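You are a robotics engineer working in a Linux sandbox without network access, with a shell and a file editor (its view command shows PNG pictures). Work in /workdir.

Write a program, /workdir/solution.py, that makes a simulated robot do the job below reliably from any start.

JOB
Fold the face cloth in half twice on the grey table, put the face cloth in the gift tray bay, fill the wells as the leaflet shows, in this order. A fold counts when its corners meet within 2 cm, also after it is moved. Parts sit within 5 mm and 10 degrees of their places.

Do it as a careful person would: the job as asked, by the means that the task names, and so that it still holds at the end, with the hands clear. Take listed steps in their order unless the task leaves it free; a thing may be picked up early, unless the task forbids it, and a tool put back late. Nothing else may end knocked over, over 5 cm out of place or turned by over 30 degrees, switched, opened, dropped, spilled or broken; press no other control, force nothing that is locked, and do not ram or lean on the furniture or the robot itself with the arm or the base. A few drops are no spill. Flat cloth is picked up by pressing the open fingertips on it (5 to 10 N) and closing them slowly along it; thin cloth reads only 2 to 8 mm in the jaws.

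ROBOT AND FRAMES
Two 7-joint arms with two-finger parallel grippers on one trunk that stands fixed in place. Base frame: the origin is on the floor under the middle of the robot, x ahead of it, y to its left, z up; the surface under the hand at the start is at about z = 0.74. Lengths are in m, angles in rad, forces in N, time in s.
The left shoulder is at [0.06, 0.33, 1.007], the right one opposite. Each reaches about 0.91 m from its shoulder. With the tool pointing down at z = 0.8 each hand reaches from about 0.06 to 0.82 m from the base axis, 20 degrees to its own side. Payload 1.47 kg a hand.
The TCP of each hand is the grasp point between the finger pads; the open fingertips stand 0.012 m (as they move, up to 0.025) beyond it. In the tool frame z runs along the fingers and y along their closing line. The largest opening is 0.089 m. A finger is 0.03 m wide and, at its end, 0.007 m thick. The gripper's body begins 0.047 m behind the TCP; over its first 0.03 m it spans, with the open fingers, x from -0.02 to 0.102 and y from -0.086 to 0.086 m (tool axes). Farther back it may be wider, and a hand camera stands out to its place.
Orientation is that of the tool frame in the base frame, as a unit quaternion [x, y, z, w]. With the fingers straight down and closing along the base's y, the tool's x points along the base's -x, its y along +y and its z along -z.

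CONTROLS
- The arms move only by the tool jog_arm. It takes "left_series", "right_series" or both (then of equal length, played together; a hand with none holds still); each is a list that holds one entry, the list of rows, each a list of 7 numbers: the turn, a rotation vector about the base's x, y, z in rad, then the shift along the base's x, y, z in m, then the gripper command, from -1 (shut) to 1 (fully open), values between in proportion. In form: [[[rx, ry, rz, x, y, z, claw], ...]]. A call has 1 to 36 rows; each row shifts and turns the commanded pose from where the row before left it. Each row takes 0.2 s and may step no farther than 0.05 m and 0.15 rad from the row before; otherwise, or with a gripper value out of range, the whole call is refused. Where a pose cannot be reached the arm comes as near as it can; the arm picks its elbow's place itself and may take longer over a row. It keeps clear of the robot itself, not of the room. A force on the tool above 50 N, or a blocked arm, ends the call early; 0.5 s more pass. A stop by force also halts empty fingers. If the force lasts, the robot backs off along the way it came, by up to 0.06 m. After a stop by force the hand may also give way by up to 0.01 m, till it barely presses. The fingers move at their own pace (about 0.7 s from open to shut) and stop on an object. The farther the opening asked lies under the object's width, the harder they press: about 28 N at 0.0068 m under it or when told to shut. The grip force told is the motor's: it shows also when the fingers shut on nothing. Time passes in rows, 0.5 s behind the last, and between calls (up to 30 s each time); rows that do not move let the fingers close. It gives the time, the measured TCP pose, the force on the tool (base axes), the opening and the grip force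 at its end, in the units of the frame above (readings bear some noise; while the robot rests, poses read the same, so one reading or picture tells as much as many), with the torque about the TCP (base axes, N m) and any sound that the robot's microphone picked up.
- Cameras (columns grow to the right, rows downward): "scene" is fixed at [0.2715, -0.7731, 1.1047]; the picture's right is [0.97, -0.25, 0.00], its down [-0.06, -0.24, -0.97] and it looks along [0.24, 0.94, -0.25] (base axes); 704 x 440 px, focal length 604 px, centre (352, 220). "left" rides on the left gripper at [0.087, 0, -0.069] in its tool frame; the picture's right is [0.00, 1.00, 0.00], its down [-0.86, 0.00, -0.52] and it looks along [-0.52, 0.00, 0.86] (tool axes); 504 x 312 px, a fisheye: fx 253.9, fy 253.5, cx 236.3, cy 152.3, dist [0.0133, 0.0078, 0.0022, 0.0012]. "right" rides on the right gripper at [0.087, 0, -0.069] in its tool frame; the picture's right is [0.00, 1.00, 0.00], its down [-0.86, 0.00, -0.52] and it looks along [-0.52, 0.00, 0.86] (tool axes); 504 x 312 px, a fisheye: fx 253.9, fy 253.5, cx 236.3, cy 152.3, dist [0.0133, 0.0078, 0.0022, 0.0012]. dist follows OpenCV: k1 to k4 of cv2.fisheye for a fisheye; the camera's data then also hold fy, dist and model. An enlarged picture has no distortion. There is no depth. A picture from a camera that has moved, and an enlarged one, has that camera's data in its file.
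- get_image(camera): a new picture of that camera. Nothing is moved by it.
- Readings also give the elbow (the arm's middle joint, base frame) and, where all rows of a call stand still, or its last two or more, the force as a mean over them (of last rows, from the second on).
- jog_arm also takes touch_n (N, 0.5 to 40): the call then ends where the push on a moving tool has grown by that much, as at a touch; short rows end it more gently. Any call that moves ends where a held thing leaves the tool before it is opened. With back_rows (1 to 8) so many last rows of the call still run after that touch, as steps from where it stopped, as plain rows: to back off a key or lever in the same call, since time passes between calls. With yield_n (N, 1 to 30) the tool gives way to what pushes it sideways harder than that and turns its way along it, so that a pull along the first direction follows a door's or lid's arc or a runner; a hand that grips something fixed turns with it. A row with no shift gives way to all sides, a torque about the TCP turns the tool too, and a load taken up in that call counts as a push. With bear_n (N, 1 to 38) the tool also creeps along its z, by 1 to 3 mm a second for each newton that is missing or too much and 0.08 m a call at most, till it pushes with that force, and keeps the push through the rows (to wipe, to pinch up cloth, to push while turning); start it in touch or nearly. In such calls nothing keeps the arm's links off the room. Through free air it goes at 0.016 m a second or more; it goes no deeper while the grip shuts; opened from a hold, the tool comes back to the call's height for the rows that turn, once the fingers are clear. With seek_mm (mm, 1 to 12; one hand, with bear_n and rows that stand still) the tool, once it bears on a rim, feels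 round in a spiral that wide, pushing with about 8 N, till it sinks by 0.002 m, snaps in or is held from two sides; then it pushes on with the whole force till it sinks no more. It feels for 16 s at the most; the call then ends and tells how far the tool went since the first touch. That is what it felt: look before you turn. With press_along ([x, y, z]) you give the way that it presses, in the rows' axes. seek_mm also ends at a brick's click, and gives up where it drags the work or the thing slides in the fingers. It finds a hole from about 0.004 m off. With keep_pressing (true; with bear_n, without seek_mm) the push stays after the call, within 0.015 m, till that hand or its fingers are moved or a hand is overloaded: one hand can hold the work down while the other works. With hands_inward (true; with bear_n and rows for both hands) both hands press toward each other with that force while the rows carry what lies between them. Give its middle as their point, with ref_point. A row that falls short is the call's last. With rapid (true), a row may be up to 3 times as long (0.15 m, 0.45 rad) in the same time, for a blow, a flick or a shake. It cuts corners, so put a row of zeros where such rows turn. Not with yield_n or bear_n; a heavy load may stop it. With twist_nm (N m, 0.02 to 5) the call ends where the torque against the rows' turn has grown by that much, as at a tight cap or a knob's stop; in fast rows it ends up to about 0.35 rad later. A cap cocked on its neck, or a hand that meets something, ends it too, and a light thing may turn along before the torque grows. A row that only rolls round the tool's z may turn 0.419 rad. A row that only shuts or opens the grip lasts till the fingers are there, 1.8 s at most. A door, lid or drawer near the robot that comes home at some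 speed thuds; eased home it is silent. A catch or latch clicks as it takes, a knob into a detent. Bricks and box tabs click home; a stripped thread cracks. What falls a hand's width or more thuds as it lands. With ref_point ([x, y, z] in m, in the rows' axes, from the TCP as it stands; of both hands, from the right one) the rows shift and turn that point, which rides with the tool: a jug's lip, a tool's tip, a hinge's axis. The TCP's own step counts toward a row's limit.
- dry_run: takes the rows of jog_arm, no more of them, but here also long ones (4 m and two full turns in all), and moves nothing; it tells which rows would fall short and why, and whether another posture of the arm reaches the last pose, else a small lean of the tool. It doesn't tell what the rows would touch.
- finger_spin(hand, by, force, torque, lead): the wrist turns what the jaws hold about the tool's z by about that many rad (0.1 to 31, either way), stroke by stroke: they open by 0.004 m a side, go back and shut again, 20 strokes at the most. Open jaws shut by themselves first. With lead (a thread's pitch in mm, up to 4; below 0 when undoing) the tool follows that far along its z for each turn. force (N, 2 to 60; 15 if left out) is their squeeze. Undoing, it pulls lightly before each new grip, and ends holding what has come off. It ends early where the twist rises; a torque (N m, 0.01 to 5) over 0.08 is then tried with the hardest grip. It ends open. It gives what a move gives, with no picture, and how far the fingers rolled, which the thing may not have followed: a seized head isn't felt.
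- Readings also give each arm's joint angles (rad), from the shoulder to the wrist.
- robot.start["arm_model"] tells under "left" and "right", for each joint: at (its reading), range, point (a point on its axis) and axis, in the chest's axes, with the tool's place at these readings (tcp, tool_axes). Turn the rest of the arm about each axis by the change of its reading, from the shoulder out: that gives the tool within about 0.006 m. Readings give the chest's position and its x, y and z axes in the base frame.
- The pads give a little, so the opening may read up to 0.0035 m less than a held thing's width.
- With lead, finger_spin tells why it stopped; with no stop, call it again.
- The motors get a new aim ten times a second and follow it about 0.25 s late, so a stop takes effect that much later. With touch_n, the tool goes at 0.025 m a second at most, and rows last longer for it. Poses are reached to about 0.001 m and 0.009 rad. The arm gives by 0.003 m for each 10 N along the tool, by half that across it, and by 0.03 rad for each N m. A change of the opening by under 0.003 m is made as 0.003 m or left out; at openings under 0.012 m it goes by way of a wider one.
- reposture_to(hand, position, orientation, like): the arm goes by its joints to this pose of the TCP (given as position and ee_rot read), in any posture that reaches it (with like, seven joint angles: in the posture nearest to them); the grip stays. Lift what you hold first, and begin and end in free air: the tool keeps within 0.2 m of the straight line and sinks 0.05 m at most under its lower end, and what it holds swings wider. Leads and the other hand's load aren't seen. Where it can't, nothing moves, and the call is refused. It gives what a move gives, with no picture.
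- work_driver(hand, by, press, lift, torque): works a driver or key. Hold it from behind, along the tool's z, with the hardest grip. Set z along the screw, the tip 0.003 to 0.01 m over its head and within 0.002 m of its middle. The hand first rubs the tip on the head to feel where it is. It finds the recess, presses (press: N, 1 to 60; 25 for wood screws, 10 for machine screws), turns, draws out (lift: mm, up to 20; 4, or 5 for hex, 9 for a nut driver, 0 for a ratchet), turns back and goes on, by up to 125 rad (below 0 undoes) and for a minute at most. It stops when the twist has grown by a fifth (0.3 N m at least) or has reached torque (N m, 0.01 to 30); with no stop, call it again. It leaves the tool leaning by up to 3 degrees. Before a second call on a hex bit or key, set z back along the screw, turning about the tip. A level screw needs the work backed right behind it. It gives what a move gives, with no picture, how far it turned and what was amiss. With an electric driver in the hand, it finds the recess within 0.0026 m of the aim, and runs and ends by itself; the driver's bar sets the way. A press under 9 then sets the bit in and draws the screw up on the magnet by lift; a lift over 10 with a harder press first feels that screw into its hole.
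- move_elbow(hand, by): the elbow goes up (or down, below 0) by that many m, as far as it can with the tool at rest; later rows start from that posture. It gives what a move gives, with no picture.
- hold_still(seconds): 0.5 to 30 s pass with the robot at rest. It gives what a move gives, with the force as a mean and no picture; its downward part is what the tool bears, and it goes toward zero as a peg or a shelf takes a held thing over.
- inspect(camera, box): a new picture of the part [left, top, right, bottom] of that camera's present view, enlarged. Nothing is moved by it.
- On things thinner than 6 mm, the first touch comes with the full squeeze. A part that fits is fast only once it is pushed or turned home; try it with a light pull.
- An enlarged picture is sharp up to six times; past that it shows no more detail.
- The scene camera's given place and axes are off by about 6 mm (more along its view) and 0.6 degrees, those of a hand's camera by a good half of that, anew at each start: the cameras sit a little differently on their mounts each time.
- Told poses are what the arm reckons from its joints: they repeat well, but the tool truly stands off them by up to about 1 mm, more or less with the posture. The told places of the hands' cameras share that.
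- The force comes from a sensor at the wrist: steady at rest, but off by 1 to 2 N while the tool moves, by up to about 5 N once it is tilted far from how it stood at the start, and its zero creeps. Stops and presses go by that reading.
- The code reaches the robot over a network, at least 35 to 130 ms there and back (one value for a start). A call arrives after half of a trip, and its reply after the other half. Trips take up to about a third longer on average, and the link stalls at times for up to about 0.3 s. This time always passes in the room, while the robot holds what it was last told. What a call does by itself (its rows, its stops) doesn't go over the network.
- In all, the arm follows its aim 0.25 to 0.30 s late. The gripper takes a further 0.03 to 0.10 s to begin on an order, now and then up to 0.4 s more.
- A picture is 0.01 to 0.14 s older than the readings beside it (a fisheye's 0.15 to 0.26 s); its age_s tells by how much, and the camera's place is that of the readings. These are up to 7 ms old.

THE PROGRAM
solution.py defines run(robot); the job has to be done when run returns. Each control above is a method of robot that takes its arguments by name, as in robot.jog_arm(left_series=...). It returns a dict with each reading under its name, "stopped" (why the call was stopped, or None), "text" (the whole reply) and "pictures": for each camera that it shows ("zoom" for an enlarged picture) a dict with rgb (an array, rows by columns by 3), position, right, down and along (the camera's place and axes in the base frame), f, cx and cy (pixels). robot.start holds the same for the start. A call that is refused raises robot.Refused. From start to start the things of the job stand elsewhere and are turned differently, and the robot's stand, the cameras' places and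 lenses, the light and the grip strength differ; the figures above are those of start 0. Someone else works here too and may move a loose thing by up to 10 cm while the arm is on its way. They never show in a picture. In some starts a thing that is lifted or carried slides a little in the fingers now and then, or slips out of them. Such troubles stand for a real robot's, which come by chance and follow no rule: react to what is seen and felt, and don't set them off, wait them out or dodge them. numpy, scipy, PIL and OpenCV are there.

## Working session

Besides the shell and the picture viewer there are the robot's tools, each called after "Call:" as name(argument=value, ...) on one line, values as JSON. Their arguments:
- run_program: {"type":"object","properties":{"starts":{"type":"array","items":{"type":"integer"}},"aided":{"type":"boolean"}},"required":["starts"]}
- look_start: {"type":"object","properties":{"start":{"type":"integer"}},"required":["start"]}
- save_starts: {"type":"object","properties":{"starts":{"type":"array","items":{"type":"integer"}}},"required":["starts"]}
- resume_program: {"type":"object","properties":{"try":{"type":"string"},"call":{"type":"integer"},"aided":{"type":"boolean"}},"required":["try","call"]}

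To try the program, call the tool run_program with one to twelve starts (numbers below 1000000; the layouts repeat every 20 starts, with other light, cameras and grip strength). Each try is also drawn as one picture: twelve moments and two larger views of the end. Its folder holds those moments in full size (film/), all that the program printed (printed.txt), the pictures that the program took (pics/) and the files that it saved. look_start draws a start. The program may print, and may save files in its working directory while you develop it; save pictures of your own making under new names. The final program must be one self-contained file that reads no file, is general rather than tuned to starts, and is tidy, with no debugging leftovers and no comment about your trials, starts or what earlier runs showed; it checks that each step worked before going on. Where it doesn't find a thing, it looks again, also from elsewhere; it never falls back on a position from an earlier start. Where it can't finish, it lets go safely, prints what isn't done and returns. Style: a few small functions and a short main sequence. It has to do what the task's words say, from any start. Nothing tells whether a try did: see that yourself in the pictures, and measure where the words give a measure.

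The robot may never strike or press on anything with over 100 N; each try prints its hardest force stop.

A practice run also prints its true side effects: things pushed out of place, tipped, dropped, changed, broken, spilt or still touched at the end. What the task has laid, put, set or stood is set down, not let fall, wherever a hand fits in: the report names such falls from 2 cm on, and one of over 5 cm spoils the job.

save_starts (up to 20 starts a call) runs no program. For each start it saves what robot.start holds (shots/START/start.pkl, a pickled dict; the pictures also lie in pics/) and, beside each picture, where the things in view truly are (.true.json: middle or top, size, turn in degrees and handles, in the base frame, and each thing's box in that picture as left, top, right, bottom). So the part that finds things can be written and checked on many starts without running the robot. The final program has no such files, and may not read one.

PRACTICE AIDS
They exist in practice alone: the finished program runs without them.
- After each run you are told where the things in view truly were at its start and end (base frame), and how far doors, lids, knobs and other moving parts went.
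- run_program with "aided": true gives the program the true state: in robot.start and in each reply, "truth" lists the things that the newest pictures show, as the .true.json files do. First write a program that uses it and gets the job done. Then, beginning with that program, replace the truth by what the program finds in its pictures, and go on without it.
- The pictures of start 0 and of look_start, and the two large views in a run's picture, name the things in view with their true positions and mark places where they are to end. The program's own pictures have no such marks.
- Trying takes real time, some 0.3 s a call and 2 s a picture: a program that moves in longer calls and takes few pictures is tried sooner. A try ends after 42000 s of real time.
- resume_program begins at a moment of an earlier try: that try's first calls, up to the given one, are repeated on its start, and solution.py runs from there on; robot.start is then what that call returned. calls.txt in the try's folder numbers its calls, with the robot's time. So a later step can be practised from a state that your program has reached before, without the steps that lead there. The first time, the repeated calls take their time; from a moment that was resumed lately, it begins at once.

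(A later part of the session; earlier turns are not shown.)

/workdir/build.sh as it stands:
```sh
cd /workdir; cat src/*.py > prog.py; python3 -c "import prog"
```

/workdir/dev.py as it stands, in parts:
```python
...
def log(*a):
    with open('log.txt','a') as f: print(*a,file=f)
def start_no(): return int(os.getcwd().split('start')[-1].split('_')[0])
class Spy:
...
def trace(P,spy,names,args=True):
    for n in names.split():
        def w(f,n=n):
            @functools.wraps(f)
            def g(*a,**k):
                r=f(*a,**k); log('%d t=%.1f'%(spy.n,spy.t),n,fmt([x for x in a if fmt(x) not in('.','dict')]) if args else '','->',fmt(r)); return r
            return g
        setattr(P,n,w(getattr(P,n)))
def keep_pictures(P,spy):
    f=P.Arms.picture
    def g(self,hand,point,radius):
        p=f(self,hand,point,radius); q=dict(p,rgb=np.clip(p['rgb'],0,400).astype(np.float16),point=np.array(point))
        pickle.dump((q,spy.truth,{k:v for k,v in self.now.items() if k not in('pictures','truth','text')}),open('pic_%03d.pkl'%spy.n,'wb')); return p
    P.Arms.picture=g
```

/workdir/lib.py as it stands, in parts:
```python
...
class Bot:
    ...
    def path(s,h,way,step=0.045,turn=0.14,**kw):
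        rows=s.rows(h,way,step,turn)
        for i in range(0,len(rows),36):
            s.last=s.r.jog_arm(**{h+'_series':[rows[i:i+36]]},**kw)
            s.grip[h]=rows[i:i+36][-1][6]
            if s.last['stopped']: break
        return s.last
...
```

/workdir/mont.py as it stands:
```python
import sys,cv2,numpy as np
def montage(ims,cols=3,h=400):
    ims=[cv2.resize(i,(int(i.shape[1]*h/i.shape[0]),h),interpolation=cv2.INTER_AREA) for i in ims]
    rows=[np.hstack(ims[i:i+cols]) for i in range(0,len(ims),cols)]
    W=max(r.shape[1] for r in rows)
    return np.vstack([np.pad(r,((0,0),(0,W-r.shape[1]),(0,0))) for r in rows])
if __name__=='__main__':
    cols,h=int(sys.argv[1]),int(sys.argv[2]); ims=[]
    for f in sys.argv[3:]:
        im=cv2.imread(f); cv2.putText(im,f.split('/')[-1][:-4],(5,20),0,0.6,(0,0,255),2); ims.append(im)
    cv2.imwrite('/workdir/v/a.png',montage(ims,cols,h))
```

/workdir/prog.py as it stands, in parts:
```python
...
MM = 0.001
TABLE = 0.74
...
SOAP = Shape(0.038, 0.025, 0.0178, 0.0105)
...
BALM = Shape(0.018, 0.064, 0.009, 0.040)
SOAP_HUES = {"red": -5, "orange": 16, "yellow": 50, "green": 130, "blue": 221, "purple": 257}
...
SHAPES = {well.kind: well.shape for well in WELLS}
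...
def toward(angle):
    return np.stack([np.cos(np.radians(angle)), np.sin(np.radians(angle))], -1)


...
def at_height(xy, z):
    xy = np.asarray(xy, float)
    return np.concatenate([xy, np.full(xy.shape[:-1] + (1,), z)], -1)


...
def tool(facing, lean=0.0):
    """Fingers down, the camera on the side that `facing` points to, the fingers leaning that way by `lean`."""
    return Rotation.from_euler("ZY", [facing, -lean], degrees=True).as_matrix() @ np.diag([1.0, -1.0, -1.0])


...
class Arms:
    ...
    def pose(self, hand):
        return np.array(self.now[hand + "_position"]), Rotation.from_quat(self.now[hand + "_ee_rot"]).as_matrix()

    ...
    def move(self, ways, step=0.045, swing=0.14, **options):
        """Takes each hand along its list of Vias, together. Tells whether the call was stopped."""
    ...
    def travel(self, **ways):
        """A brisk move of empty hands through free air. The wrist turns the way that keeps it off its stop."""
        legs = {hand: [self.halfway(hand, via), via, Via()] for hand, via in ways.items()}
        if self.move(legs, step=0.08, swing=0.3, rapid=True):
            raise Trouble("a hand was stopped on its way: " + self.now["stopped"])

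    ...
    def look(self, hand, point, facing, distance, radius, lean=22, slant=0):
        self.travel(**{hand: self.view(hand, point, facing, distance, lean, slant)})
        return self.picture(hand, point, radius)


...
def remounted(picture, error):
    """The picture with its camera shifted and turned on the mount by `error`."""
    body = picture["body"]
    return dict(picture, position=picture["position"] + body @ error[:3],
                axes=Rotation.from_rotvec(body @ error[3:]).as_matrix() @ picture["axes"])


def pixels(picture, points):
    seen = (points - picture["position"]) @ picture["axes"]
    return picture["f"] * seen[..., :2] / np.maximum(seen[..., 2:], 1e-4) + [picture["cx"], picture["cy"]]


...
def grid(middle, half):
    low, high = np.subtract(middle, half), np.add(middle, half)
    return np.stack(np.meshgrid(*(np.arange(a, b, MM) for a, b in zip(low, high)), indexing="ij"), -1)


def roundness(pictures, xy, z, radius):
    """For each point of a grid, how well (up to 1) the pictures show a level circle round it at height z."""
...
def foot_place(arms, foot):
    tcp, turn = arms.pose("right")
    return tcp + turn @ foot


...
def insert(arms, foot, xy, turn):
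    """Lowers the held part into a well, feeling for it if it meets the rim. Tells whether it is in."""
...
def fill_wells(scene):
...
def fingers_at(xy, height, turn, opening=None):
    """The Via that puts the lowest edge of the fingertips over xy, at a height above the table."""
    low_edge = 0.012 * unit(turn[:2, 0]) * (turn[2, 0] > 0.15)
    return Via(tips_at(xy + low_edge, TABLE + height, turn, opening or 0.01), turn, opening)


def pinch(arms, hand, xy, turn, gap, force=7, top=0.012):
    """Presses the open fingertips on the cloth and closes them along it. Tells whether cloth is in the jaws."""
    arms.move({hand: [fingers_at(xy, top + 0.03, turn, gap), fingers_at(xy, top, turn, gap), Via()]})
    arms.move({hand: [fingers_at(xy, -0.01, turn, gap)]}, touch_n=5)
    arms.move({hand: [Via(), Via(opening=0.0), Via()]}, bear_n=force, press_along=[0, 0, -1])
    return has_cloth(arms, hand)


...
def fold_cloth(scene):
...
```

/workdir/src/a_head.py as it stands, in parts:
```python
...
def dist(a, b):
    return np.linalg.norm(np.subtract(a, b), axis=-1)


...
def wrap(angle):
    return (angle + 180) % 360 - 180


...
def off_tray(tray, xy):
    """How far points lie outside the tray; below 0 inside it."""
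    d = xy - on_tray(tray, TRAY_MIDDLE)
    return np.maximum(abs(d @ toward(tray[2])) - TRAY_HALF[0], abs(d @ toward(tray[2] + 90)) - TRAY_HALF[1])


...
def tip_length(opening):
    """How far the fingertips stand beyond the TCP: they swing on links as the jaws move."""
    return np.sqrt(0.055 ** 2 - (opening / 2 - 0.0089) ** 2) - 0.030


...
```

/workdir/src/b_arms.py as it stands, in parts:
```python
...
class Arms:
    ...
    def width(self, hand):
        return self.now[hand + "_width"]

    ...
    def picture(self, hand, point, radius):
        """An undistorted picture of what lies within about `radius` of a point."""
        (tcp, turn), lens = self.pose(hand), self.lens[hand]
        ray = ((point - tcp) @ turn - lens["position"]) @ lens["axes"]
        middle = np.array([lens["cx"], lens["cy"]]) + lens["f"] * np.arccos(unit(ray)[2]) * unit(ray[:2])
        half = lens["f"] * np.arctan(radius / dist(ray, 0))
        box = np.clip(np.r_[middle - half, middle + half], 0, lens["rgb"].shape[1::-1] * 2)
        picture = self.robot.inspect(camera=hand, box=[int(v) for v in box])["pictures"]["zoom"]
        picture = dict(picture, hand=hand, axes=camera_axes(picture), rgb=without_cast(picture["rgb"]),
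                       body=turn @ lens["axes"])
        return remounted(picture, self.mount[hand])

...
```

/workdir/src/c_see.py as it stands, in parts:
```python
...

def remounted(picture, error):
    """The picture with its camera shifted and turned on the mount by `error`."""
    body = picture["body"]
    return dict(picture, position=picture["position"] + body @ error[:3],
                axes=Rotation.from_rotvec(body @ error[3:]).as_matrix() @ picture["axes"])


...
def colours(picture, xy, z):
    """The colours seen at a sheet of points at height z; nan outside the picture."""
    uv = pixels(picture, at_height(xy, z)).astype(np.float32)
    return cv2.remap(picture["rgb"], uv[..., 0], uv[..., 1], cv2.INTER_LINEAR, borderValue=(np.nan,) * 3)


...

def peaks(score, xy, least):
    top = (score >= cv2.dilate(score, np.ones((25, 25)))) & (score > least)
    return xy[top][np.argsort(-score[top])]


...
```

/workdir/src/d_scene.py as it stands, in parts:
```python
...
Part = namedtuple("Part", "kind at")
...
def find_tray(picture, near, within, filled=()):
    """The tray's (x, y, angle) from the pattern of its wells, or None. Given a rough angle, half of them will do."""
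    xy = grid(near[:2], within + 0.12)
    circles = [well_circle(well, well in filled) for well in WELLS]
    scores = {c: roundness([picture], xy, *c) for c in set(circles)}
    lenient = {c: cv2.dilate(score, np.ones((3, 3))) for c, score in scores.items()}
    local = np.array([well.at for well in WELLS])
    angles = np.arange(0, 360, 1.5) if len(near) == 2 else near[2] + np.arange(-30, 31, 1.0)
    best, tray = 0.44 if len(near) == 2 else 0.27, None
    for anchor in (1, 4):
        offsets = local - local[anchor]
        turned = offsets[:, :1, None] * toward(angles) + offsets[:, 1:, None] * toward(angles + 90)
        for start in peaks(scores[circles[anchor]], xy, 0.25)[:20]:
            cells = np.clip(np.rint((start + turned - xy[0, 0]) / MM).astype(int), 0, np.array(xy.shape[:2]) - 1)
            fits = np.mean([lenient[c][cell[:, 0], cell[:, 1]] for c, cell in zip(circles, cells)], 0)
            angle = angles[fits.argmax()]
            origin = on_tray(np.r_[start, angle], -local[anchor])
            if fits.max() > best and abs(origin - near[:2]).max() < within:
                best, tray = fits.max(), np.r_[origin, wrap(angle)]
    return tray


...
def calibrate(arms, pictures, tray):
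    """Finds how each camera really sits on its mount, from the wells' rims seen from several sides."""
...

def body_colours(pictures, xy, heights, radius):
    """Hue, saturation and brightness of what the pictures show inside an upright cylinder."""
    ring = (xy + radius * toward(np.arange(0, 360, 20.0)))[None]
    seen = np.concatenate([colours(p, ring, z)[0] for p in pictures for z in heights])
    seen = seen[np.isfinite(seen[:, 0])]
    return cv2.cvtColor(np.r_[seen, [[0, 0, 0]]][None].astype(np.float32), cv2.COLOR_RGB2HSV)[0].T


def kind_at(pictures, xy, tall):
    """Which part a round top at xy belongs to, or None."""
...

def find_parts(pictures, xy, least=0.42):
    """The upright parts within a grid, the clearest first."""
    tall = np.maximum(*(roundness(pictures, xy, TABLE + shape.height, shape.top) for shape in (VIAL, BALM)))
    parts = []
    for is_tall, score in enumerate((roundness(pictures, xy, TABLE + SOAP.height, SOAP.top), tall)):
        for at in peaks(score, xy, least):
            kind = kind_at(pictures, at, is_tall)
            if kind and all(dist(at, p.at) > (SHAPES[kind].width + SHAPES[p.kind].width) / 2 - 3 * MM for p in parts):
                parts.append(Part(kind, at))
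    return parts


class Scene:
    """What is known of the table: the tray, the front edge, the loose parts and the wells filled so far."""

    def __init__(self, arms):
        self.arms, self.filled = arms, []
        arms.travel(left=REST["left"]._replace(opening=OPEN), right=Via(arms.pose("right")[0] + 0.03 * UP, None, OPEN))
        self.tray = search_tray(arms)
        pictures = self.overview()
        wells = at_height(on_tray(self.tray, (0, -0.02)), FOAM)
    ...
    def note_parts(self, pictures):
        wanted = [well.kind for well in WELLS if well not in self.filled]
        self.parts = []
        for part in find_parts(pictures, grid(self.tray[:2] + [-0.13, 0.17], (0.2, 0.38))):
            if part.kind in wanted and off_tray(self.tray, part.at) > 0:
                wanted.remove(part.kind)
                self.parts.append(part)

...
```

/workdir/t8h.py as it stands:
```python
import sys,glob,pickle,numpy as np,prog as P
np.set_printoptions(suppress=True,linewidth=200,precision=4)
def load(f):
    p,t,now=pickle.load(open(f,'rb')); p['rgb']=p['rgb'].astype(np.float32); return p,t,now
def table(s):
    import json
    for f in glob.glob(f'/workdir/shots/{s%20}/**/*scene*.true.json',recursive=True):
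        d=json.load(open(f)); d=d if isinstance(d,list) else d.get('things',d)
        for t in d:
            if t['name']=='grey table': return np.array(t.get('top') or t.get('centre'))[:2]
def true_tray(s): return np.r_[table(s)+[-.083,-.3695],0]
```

```bash
cd /workdir && python3 - <<'E'
s=open('src/d_scene.py').read()
s=s.replace('''    best, tray = 0.44 if len(near) == 2 else 0.27, None
''','''    needed = 10 if len(near) == 2 else 5
    best, tray = 0, None
''').replace('''            fits = np.mean([lenient[c][cell[:, 0], cell[:, 1]] for c, cell in zip(circles, cells)], 0)
''','''            seen = np.array([lenient[c][cell[:, 0], cell[:, 1]] for c, cell in zip(circles, cells)])
            fits = seen.mean(0) * ((seen > 0.3).sum(0) >= needed)
''')
open('src/d_scene.py','w').write(s)
E
sh build.sh; cat > t11.py <<'E'
from t8h import *
class A: pass
def kind(n): return 'vial' if 'vial' in n else 'balm' if 'balm' in n else n.split()[0] if 'guest' in n else None
for s in (0,1,6,7,9,12):
    fs=[f for f in sorted(glob.glob(f'runs/014_start{s}/pic_*.pkl')) if 9<=int(f[-7:-4])<=23]
    L=[load(f) for f in fs]; pics=[l[0] for l in L]; tr=true_tray(s)
    true={(kind(x['name']),*x['centre'][:2]) for l in L for x in l[1] if kind(x['name'])}
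    a=A(); t=P.calibrate(a,pics,tr); pics=[P.remounted(p,a.mount[p['hand']]) for p in pics]; pics=pics[:3]+pics[5:]
    sc=P.Scene.__new__(P.Scene); sc.tray=t; sc.filled=[]; sc.note_parts(pics)
    xy=P.grid(t[:2]+[-0.13,0.17],(0.2,0.38))
    for k,x,y in sorted(true):
        ok=any(p.kind==k and P.dist(p.at,(x,y))<.008 for p in sc.parts)
        if k in('vial','balm') or not ok:
            sh=P.SHAPES[k]; g=P.grid((x,y),.03); r=P.roundness(pics,g,P.TABLE+sh.height,sh.top)*(P.dist(g,(x,y))<.008); at=g.reshape(-1,2)[r.argmax()]
            h,sa,v=P.body_colours(pics,at,P.TABLE+np.array([.045,.052]),.0095); _,s2,v2=P.body_colours(pics,at,[P.TABLE+.064],.005)
            print(s,k,x,y,'OK' if ok else 'MISS','%.2f'%r.max(),P.kind_at(pics,at,k in('vial','balm')),'dark %.2f'%np.mean((v<70)|(sa>.45)&(abs(P.wrap(h-15))<15)&(v<170)),'white %.2f'%np.mean((s2<.2)&(v2>120)))
    print('   extra',[p for p in sc.parts if not any(p.kind==k and P.dist(p.at,(x,y))<.008 for k,x,y in true)])
E
python3 t11.py
```

```text
0 balm 0.347 -0.022 OK 0.60 balm dark 0.01 white 0.99
0 balm 0.473 0.042 OK 0.67 balm dark 0.01 white 0.99
0 balm 0.492 0.181 OK 0.59 balm dark 0.01 white 0.99
0 vial 0.367 -0.132 MISS 0.36 vial dark 0.73 white 0.10
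0 vial 0.432 0.182 OK 0.46 None dark 0.44 white 0.54
   extra []
1 balm 0.463 -0.183 MISS 0.61 None dark 0.12 white 0.79
1 balm 0.463 -0.071 OK 0.73 balm dark 0.01 white 0.99
1 balm 0.568 -0.128 OK 0.78 balm dark 0.01 white 0.99
1 vial 0.47 -0.245 OK 0.56 vial dark 0.63 white 0.53
1 vial 0.569 -0.222 OK 0.65 vial dark 0.62 white 0.42
   extra []
6 balm 0.462 0.083 OK 0.83 balm dark 0.01 white 0.99
6 balm 0.511 -0.165 OK 0.67 balm dark 0.03 white 0.99
6 balm 0.555 0.197 OK 0.75 balm dark 0.01 white 0.99
6 vial 0.457 -0.141 OK 0.53 vial dark 0.71 white 0.19
6 vial 0.53 -0.085 OK 0.57 vial dark 0.59 white 0.19
   extra []
7 balm 0.4 -0.076 OK 0.79 balm dark 0.01 white 0.99
7 balm 0.43 0.016 OK 0.80 balm dark 0.01 white 0.99
7 balm 0.459 -0.042 OK 0.82 balm dark 0.01 white 0.99
7 vial 0.365 -0.183 MISS 0.38 vial dark 0.67 white 0.12
7 vial 0.424 0.071 MISS 0.59 None dark 0.34 white 0.57
   extra []
9 balm 0.472 0.104 OK 0.78 balm dark 0.01 white 0.99
9 balm 0.478 -0.075 OK 0.76 balm dark 0.01 white 0.99
9 balm 0.486 0.152 OK 0.72 balm dark 0.01 white 0.99
9 vial 0.351 -0.117 MISS 0.31 vial dark 0.72 white 0.14
9 vial 0.419 0.132 OK 0.63 None dark 0.45 white 0.63
   extra []
12 balm 0.351 0.077 OK 0.47 balm dark 0.05 white 0.97
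12 balm 0.362 -0.101 OK 0.62 balm dark 0.04 white 0.99
12 balm 0.378 -0.235 OK 0.56 balm dark 0.01 white 0.99
12 vial 0.363 -0.008 OK 0.54 vial dark 0.53 white 0.35
12 vial 0.445 -0.232 MISS 0.37 vial dark 0.66 white 0.01
   extra []
```

```bash
cd /workdir && cat > t12.py <<'E'
from t8h import *
import cv2
from mont import montage
ims=[]
for s,x,y in ((7,.424,.071),(9,.351,-.117),(0,.432,.182),(1,.463,-.183),(12,.445,-.232)):
    fs=[f for f in sorted(glob.glob(f'runs/014_start{s}/pic_*.pkl')) if int(f[-7:-4]) in(3,9,11,13,20,22)]
    for f in fs:
        p=load(f)[0]; u,v=P.pixels(p,np.array([x,y,.78]))
        im=cv2.getRectSubPix(np.clip(p['rgb'],0,255).astype(np.uint8),(70,70),(float(u),float(v))) if 0<u<504 and 0<v<504 else np.zeros((70,70,3),np.uint8)
        ims.append(cv2.resize(im[:,:,::-1],(175,175),interpolation=cv2.INTER_CUBIC))
for f in ['runs/014_start0/pic_232.pkl','runs/014_start0/pic_245.pkl','runs/014_start6/pic_280.pkl','runs/014_start6/pic_291.pkl','runs/014_start9/pic_256.pkl','runs/014_start6/pic_316.pkl']:
    ims.append(np.clip(load(f)[0]['rgb'],0,255).astype(np.uint8)[:,:,::-1])
cv2.imwrite('v/a.png',montage(ims,6,175))
E
python3 t12.py
```

```text
(no output)
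```

View /workdir/v/a.png

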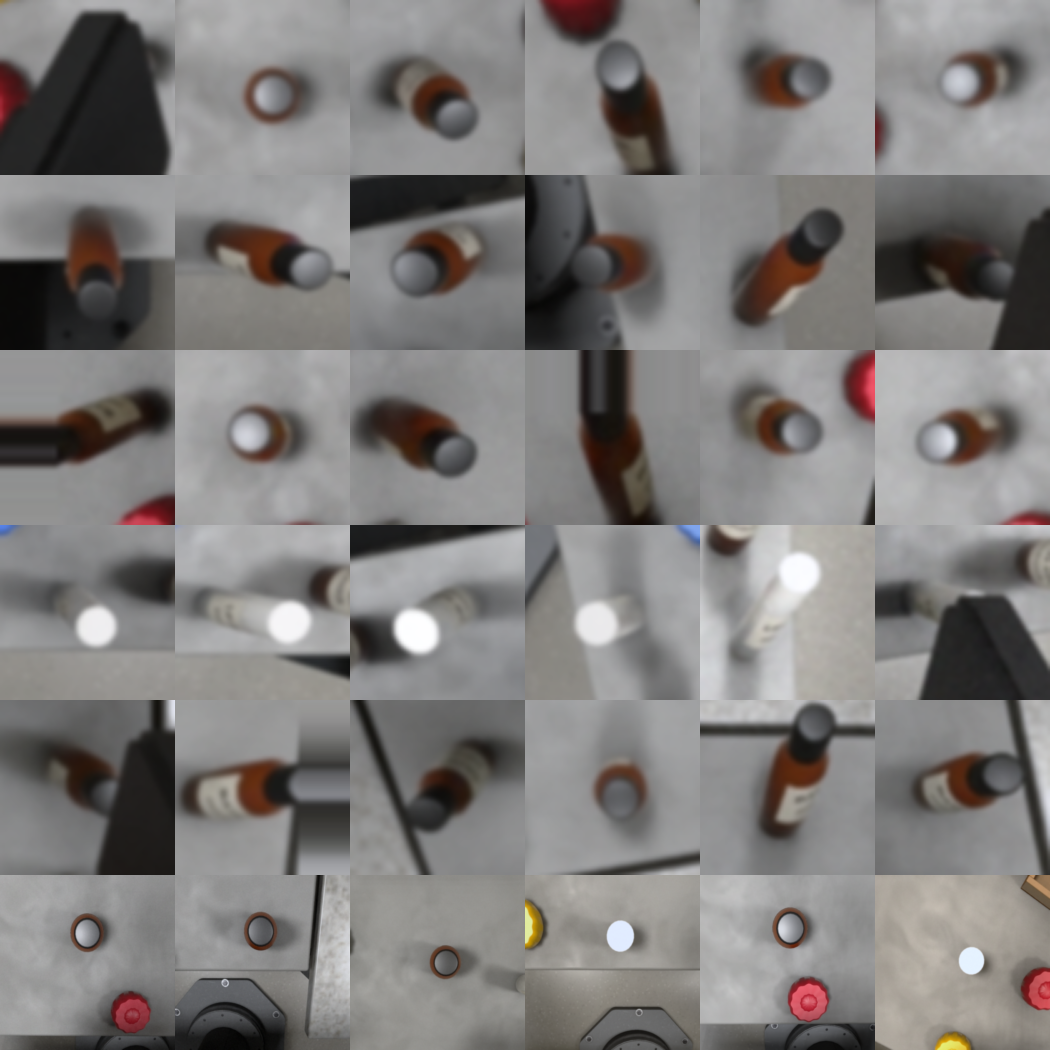

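```bash
cd /workdir && python3 - <<'E'
s=open('src/d_scene.py').read()
old=s[s.index("def body_colours("):s.index("class Scene:")]
s=s.replace(old,'''def find_parts(pictures, xy, least=0.42):
    """The upright parts within a grid, the clearest first: round tops of the right colour, or a vial's brown shoulder."""
    soap, balm = (roundness(pictures, xy, TABLE + shape.height, shape.top) for shape in (SOAP, BALM))
    sides = tints(pictures, xy, TABLE + 0.018)
    scores = {kind: soap * (share(sides, 0.016, lambda h, s, v: (abs(wrap(h - hue)) < 12) & (s > 0.3)) > 0.4)
              for kind, hue in SOAP_HUES.items()}
    tops = tints(pictures, xy, TABLE + 0.066)
    scores["balm"] = balm * (share(tops, 0.005, lambda h, s, v: (s < 0.2) & (v > 120)) > 0.75)
    shoulder = share(tints(pictures, xy, TABLE + 0.044), 0.0105, lambda h, s, v: (abs(wrap(h - 15)) < 18) & (s > 0.3) & (v < 180))
    scores["vial"] = shoulder * share(tops, 0.005, lambda h, s, v: (s < 0.25) | (v < 50))
    found = [(score[tuple(np.rint((at - xy[0, 0]) / MM).astype(int))] + (kind != "balm"), Part(kind, at))
             for kind, score in scores.items() for at in peaks(score, xy, least)]
    parts = []
    for _, part in sorted(found, key=lambda item: -item[0]):
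        if all(dist(part.at, p.at) > (SHAPES[part.kind].width + SHAPES[p.kind].width) / 2 - 3 * MM for p in parts):
            parts.append(part)
    return parts


''')
open('src/d_scene.py','w').write(s)
s=open('src/c_see.py').read()
s=s.replace('''def peaks(''','''def tints(pictures, xy, z):
    """Hue, saturation and brightness that each picture shows at a grid of points at height z."""
    seen = [colours(picture, xy, z) for picture in pictures]
    return [(np.isfinite(rgb[..., 0]), *cv2.split(cv2.cvtColor(np.nan_to_num(rgb), cv2.COLOR_RGB2HSV))) for rgb in seen]


def share(sheets, radius, test):
    """For each point of the grid, the share of a ring round it whose tints pass a test."""
    passed = sum(shown & test(*hsv) for shown, *hsv in sheets) / np.maximum(sum(shown for shown, *_ in sheets), min(2, len(sheets)))
    span = np.arange(-20, 21)
    ring = np.exp(-0.5 * (abs(span[:, None] + 1j * span) - radius / MM) ** 2)
    return cv2.filter2D(passed, -1, ring / ring.sum())


def peaks(''')
s=s.replace('''def remounted(''','''def without_fingers(picture, tcp, turn, opening):
    """The picture with nan where the hand's own fingers are."""
    hidden = np.zeros(picture["rgb"].shape[:2], np.uint8)
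    for side in (-1, 1):
        finger = [[x, side * (opening / 2 + y), tip_length(opening) - back] for x in (-0.02, 0.02)
                  for back, y in ((-0.004, -0.004), (-0.004, 0.012), (0.06, -0.004), (0.06, 0.04))]
        cv2.fillConvexPoly(hidden, cv2.convexHull(pixels(picture, tcp + finger @ turn.T).astype(np.int32)), 1)
    return dict(picture, rgb=np.where(hidden[..., None], np.float32("nan"), picture["rgb"]))


def remounted(''')
open('src/c_see.py','w').write(s)
s=open('src/b_arms.py').read()
s=s.replace('''        return remounted(picture, self.mount[hand])''','''        return without_fingers(remounted(picture, self.mount[hand]), tcp, turn, self.width(hand))''')
open('src/b_arms.py','w').write(s)
E
sh build.sh
cat > t8h.py <<'E'
import sys,glob,pickle,numpy as np,prog as P
from scipy.spatial.transform import Rotation as Rot
np.set_printoptions(suppress=True,linewidth=200,precision=4)
def load(f,mask=True):
    p,t,now=pickle.load(open(f,'rb')); p['rgb']=p['rgb'].astype(np.float32); h=p['hand']
    if mask and h!='scene': p=P.without_fingers(p,np.array(now[h+'_position']),Rot.from_quat(now[h+'_ee_rot']).as_matrix(),now[h+'_width'])
    return p,t,now
def table(s):
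    import json
    for f in glob.glob(f'/workdir/shots/{s%20}/**/*scene*.true.json',recursive=True):
        d=json.load(open(f)); d=d if isinstance(d,list) else d.get('things',d)
        for t in d:
            if t['name']=='grey table': return np.array(t.get('top') or t.get('centre'))[:2]
def true_tray(s): return np.r_[table(s)+[-.083,-.3695],0]
def kind(n): return 'vial' if 'vial' in n else 'balm' if 'balm' in n else n.split()[0] if 'guest' in n else None
def u8(p): return np.clip(np.nan_to_num(p['rgb'],nan=0),0,255).astype(np.uint8)[:,:,::-1].copy()
E
cat > t11.py <<'E'
from t8h import *
import time,cv2
from mont import montage
class A: pass
got=[]; pk=P.peaks
def spy(score,xy,least):
    r=pk(score,xy,least); got.append((score,xy)); return r
P.peaks=spy
for s in (0,1,6,7,9,12):
    fs=[f for f in sorted(glob.glob(f'runs/014_start{s}/pic_*.pkl')) if 9<=int(f[-7:-4])<=23]
    L=[load(f) for f in fs]; pics=[l[0] for l in L]; tr=true_tray(s)
    true={(kind(x['name']),*x['centre'][:2]) for l in L for x in l[1] if kind(x['name'])}
    a=A(); t=P.calibrate(a,pics,tr); pics=[P.remounted(p,a.mount[p['hand']]) for p in pics]; pics=pics[:3]+pics[5:]
    sc=P.Scene.__new__(P.Scene); sc.tray=t; sc.filled=[]; got.clear(); t0=time.time(); sc.note_parts(pics)
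    maps=dict(zip([*P.SOAP_HUES,'balm','vial'],got)); o=[]
    for k,(m,xy) in maps.items():
        near=[P.dist(xy,(x,y))<.01 for kk,x,y in true if kk==k]; far=np.all([P.dist(xy,(x,y))>.02 for kk,x,y in true if kk==k],0)&(P.off_tray(t,xy)>0)
        o.append(k[:3]+' '+','.join('%.2f'%m[n].max() for n in near)+'/%.2f'%m[far].max())
    print(s,len(sc.parts),'%.1fs'%(time.time()-t0),' '.join(o),'extra',[p for p in sc.parts if not any(p.kind==k and P.dist(p.at,(x,y))<.008 for k,x,y in true)])
cv2.imwrite('v/a.png',montage([u8(p) for p in pics[:3]]+[u8(load('runs/014_start0/pic_030.pkl')[0])],4,300))
for f in ['runs/014_start0/pic_232.pkl','runs/014_start0/pic_245.pkl','runs/014_start6/pic_280.pkl','runs/014_start6/pic_291.pkl','runs/014_start9/pic_256.pkl','runs/014_start6/pic_316.pkl','runs/014_start0/pic_025.pkl']:
    p=load(f)[0]; got.clear(); print(P.find_parts([p],P.grid(p['point'][:2],.045),.3),p['point'],[round(float(g[0].max()),2) for g in got])
E
python3 t11.py
```

```text
0 11 0.9s red 0.61/-0.00 ora 0.70/-0.00 yel 0.73/0.26 gre 0.62/-0.00 blu 0.68/-0.00 pur 0.55/-0.00 bal 0.67,0.59,0.59/0.21 via 0.44,0.55/0.39 extra []
1 11 0.8s red 0.67/0.06 ora 0.59/0.13 yel 0.78/0.28 gre 0.72/-0.00 blu 0.73/-0.00 pur 0.70/0.12 bal 0.73,0.77,0.74/0.29 via 0.59,0.60/0.26 extra []
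6 11 0.8s red 0.76/-0.00 ora 0.78/-0.00 yel 0.80/0.25 gre 0.66/-0.00 blu 0.76/-0.00 pur 0.65/0.06 bal 0.75,0.67,0.83/0.18 via 0.62,0.68/0.38 extra []
7 11 0.8s red 0.71/0.05 ora 0.75/-0.00 yel 0.77/0.25 gre 0.65/-0.00 blu 0.72/-0.00 pur 0.66/0.03 bal 0.81,0.84,0.79/0.13 via 0.47,0.59/0.29 extra []
9 11 0.8s red 0.69/0.00 ora 0.76/0.00 yel 0.82/0.26 gre 0.63/0.00 blu 0.71/0.05 pur 0.68/0.00 bal 0.78,0.72,0.76/0.21 via 0.60,0.52/0.33 extra []
12 11 0.8s red 0.66/-0.00 ora 0.76/-0.00 yel 0.75/0.24 gre 0.65/-0.00 blu 0.72/-0.00 pur 0.70/-0.00 bal 0.62,0.71,0.59/0.16 via 0.50,0.58/0.39 extra []
[Part(kind='vial', at=array([0.4361, 0.1785]))] [0.4341 0.1815 0.808 ] [-0.0, -0.0, -0.0, -0.0, -0.0, -0.0, 0.85, 0.68]
[Part(kind='vial', at=array([ 0.3691, -0.1355])), Part(kind='balm', at=array([ 0.3531, -0.1625]))] [ 0.3661 -0.1325  0.808 ] [-0.0, -0.0, -0.0, -0.0, -0.0, -0.0, 0.31, 0.75]
[Part(kind='vial', at=array([ 0.5323, -0.0855]))] [ 0.5303 -0.0855  0.808 ] [-0.0, -0.0, -0.0, -0.0, -0.0, -0.0, 0.16, 0.79]
[Part(kind='balm', at=array([0.4643, 0.0835]))] [0.4623 0.0815 0.804 ] [0.0, 0.0, 0.0, 0.0, 0.0, 0.0, 0.65, 0.0]
[Part(kind='vial', at=array([0.4218, 0.1325]))] [0.4188 0.1335 0.808 ] [0.0, 0.0, 0.0, 0.0, 0.0, 0.0, 0.84, 0.72]
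[Part(kind='balm', at=array([0.5573, 0.1975]))] [0.5563 0.1965 0.804 ] [0.0, 0.0, 0.0, 0.0, 0.0, 0.0, 0.69, 0.11]
[Part(kind='red', at=array([0.3731, 0.1612]))] [0.3741 0.1632 0.765 ] [0.8, -0.0, -0.0, -0.0, -0.0, -0.0, 0.18, 0.04]
```

View /workdir/v/a.png

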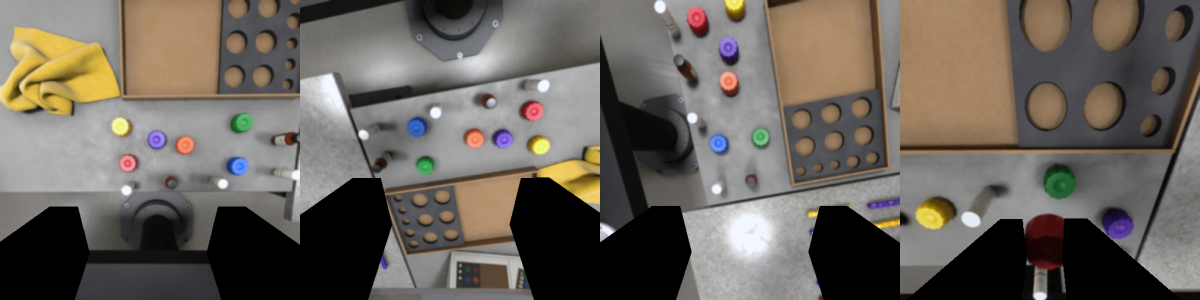

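```bash
cd /workdir && cat > t13.py <<'E'
from t8h import *
class A: pass
D=[]
for s in (0,1,6,7,9,12):
    fs=[f for f in sorted(glob.glob(f'runs/014_start{s}/pic_*.pkl')) if 9<=int(f[-7:-4])<=23]
    L=[load(f) for f in fs]; pics=[l[0] for l in L]; tr=true_tray(s)
    true={(kind(x['name']),*x['centre'][:2]) for l in L for x in l[1] if kind(x['name'])}
    a=A(); t=P.calibrate(a,pics,tr); pics=[P.remounted(p,a.mount[p['hand']]) for p in pics]; pics=pics[:3]+pics[5:]
    xy=P.grid(t[:2]+[-0.13,0.17],(0.2,0.38)); T=P.TABLE
    brown=lambda h,s,v:(abs(P.wrap(h-15))<18)&(s>0.3)&(v<180)
    tops=P.tints(pics,xy,T+.066)
    sh=P.share(P.tints(pics,xy,T+.044),.0105,brown); cap=P.share(tops,.005,lambda h,s,v:(s<.25)|(v<50))
    rr=P.roundness(pics,xy,T+.068,.0085); r2=P.roundness(pics,xy,T+.046,.0125)
    dk=P.share(P.tints(pics,xy,T+.046),.0105,lambda h,s,v:brown(h,s,v)|(v<60))
    out=P.share(P.tints(pics,xy,T+.046),.018,brown)
    for name,m in (('now',sh*cap),('cap2',sh*cap**2),('+r',sh*cap**2+.5*np.maximum(rr,0)*(sh>.3)),('dk',dk*cap**2*(sh>.3)),('out',(sh-.7*out)*cap),('all',(dk-.5*out)*cap*(sh>.3))):
        near=[P.dist(xy,(x,y))<.01 for kk,x,y in true if kk=='vial']; far=np.all([P.dist(xy,(x,y))>.025 for kk,x,y in true if kk=='vial'],0)&(P.off_tray(t,xy)>0)
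        w=xy[far][m[far].argmax()]
        print(s,name,','.join('%.2f'%m[n].max() for n in near)+'/%.2f'%m[far].max(),(w-table(s)).round(2),end=' | ')
    print()
E
python3 t13.py
```

```text
0 now 0.44,0.55/0.39 [-0.14 -0.13] | 0 cap2 0.43,0.54/0.35 [-0.12 -0.12] | 0 +r 0.64,0.73/0.41 [-0.14 -0.12] | 0 dk 0.46,0.60/0.51 [-0.12 -0.12] | 0 out 0.41,0.54/0.12 [-0.14 -0.13] | 0 all 0.46,0.61/0.32 [-0.12 -0.12] | 
1 now 0.59,0.60/0.26 [-0.12 -0.12] | 1 cap2 0.59,0.60/0.24 [-0.1  -0.12] | 1 +r 0.88,0.91/0.24 [-0.1  -0.12] | 1 dk 0.66,0.69/0.10 [-0.3  -0.46] | 1 out 0.59,0.60/0.13 [-0.3  -0.46] | 1 all 0.66,0.69/0.14 [-0.3  -0.46] | 
6 now 0.62,0.68/0.38 [-0.13 -0.12] | 6 cap2 0.62,0.68/0.36 [-0.13 -0.12] | 6 +r 0.89,0.94/0.41 [-0.12 -0.12] | 6 dk 0.67,0.75/0.52 [-0.12 -0.12] | 6 out 0.53,0.68/0.13 [-0.19 -0.43] | 6 all 0.61,0.75/0.33 [-0.12 -0.12] | 
7 now 0.47,0.59/0.29 [-0.12 -0.12] | 7 cap2 0.47,0.59/0.28 [-0.12 -0.12] | 7 +r 0.75,0.79/0.28 [-0.12 -0.12] | 7 dk 0.47,0.71/0.36 [-0.13 -0.12] | 7 out 0.45,0.51/0.12 [-0.19 -0.44] | 7 all 0.46,0.65/0.23 [-0.13 -0.12] | 
9 now 0.52,0.60/0.33 [-0.1  -0.12] | 9 cap2 0.51,0.59/0.30 [-0.1  -0.12] | 9 +r 0.83,0.74/0.35 [-0.11 -0.12] | 9 dk 0.53,0.66/0.43 [-0.12 -0.12] | 9 out 0.50,0.53/0.13 [-0.19 -0.43] | 9 all 0.52,0.62/0.28 [-0.12 -0.12] | 
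12 now 0.58,0.50/0.39 [-0.13 -0.12] | 12 cap2 0.58,0.50/0.34 [-0.13 -0.12] | 12 +r 0.77,0.68/0.39 [-0.13 -0.12] | 12 dk 0.72,0.54/0.48 [-0.12 -0.12] | 12 out 0.56,0.48/0.13 [-0.08 -0.12] | 12 all 0.71,0.53/0.31 [-0.12 -0.12] | 
```

```bash
cd /workdir && python3 - <<'E'
s=open('src/d_scene.py').read()
old=s[s.index('    shoulder = share('):s.index('    found = [')]
s=s.replace(old,'''    shoulders = tints(pictures, xy, TABLE + 0.044)
    on, beside = (share(shoulders, radius, is_brown) for radius in (0.0105, 0.018))
    scores["vial"] = (1.5 * on - beside) * share(tops, 0.005, lambda h, s, v: (s < 0.25) | (v < 50))
''').replace('def find_parts(','''def is_brown(hue, saturation, brightness):
    return (abs(wrap(hue - 15)) < 18) & (saturation > 0.3) & (brightness < 180)


def find_parts(''')
open('src/d_scene.py','w').write(s)
E
sh build.sh; python3 t11.py | cut -c1-200 | head -6
cat >> dev.py <<'E'
def cloth_truth(spy):
    t=spy.true('face cloth'); return np.array(t[0]['own_corners']) if t else None
def cstr(spy,O):
    c=cloth_truth(spy)
    if c is None: return 'none'
    c=np.rint((c-[*O,.74])*1000).astype(int); t=spy.true('face cloth')[0]
    return ' '.join('%d,%d,%d'%tuple(q) for q in c)+' open %.2f top %d'%(t['lies_open'],(t['top_z']-.74)*1000)
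def watch_cloth(P,spy):
    """truth of the corners at each picture, and a scene picture after each move with cloth in a hand"""
    import cv2
    O=np.array([t for t in spy.start['truth'] if t['name']=='grey table'][0]['top'][:2]); spy.O=O; spy.on=False
    f=P.Arms.picture
    def g(self,hand,point,radius):
        p=f(self,hand,point,radius)
        if spy.on: log('   pic',spy.n,hand,cstr(spy,O))
        return p
    P.Arms.picture=g
    m=P.Arms.move
    def h(self,ways,*a,**k):
        r=m(self,ways,*a,**k)
        if spy.on and any(self.asked[x]==0 for x in ways):
            w=' '.join('%s w%.1f tip%s'%(x[0],self.width(x)*1000,np.rint((self.pose(x)[0]+self.pose(x)[1][:,2]*.0245-[*O,.74])*1000).astype(int)) for x in ways)
            im=spy.get_image(camera='scene')['pictures']['scene']['rgb']; cv2.imwrite('sc_%03d.jpg'%spy.n,im[:,:,::-1])
            log('   mv',spy.n,'t%.1f'%spy.t,w,'|',cstr(spy,O),'STOP' if r else '')
        return r
    P.Arms.move=h
def watch_parts(P,spy):
    """true place of the held part against the program's idea, just before it goes in"""
    f=P.insert
    def g(arms,foot,xy,turn):
        spy.get_image(camera='right'); b=P.foot_place(arms,foot)
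        c=[t for t in spy.truth if any(k in t['name'] for k in('guest','vial','balm'))]
        if c:
            t=min(c,key=lambda t:np.linalg.norm(np.array(t['centre'])-b-[0,0,.02]))
            log('   held',t['name'],np.round((np.array(t['centre'])-[0,0,t['size'][2]/2]-b)*1000,1),'tilt',t['tilt'])
        t0=spy.t; r=f(arms,foot,xy,turn); log('%d t=%.1f insert %s took %.1f foot z %.1f'%(spy.n,spy.t,r,spy.t-t0,(P.foot_place(arms,foot)[2]-.744)*1000)); return r
    P.insert=g
E
cat > solution.py <<'E'
import sys; sys.path.insert(0,'/workdir')
import prog as P, dev
from dev import *
from prog import *
def fold_a(scene,strip):
    arms,out=scene.arms,toward(strip.along); turn=tool(strip.along-90)
    a=strip.middle+out*(strip.length/2-P.END_INSET); c=strip.middle-out*(strip.length/2-P.END_INSET-0.016)
    arms.travel(left=fingers_at(a,0.1,turn,P.END_GAP))
    if not P.pinch(arms,'left',a,turn,P.END_GAP): return False
    way=[fingers_at(a+(c-a)*(0.5*s+0.25*(1-np.cos(np.pi*s))),0.008+0.085*np.sin(np.pi*s)+0.012*s,turn) for s in np.linspace(0,1,11)[1:]]
    arms.move({'left':way[:5]},step=0.035); return not arms.move({'left':way[5:]},step=0.035)
def run(robot):
    spy=Spy(robot); s=start_no(); keep_pictures(P,spy); watch_cloth(P,spy); watch_parts(P,spy)
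    trace(P,spy,'search_tray front_edge sight_part carry set_down corner_pair can_take drag pinch take_corners first_fold second_fold into_bay as_patch corner_near',args=False)
    arms=P.Arms(spy); scene=P.Scene(arms)
    log('tray err',(scene.tray-[*(spy.O+[-.083,-.3695]),0])*[1000,1000,1],'edge err',scene.edge-spy.O[0]+.37,'parts',len(scene.parts))
    if s in (6,9,14,4):
        P.fill_wells(scene)
        arms.look('right',P.at_height(scene.tray[:2],0.76),0,0.3,0.15)
        return
    if s in (3,8,11,19):
        P.second_fold=fold_a; log('variant A')
        f=P.as_patch; n=[0]
        def g(o,along): n[0]+=1; return f(o,-90 if n[0]==2 else along)
        P.as_patch=g
    c=P.clear_room
    def cr(*a): c(*a); spy.on=True
    P.clear_room=cr
    P.fold_cloth(scene)
E
python3 -c "import solution"
```

```text
0 11 1.0s red 0.61/-0.00 ora 0.70/-0.00 yel 0.73/0.26 gre 0.62/-0.00 blu 0.68/-0.00 pur 0.55/-0.00 bal 0.59,0.67,0.59/0.21 via 0.61,0.80/0.21 extra []
1 11 0.9s red 0.67/0.06 ora 0.59/0.13 yel 0.78/0.28 gre 0.72/-0.00 blu 0.73/-0.00 pur 0.70/0.12 bal 0.73,0.74,0.77/0.29 via 0.89,0.91/0.20 extra []
6 11 0.9s red 0.76/-0.00 ora 0.78/-0.00 yel 0.80/0.25 gre 0.66/-0.00 blu 0.76/-0.00 pur 0.65/0.06 bal 0.67,0.83,0.75/0.18 via 0.81,1.02/0.21 extra []
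7 11 1.0s red 0.71/0.05 ora 0.75/-0.00 yel 0.77/0.25 gre 0.65/-0.00 blu 0.72/-0.00 pur 0.66/0.03 bal 0.81,0.84,0.79/0.13 via 0.77,0.69/0.24 extra []
9 11 0.9s red 0.69/0.00 ora 0.76/0.00 yel 0.82/0.26 gre 0.63/0.00 blu 0.71/0.05 pur 0.68/0.00 bal 0.72,0.76,0.78/0.21 via 0.75,0.81/0.20 extra []
12 11 0.9s red 0.66/-0.00 ora 0.76/-0.00 yel 0.75/0.24 gre 0.65/-0.00 blu 0.72/-0.00 pur 0.70/-0.00 bal 0.71,0.59,0.62/0.16 via 0.85,0.72/0.21 extra []
```

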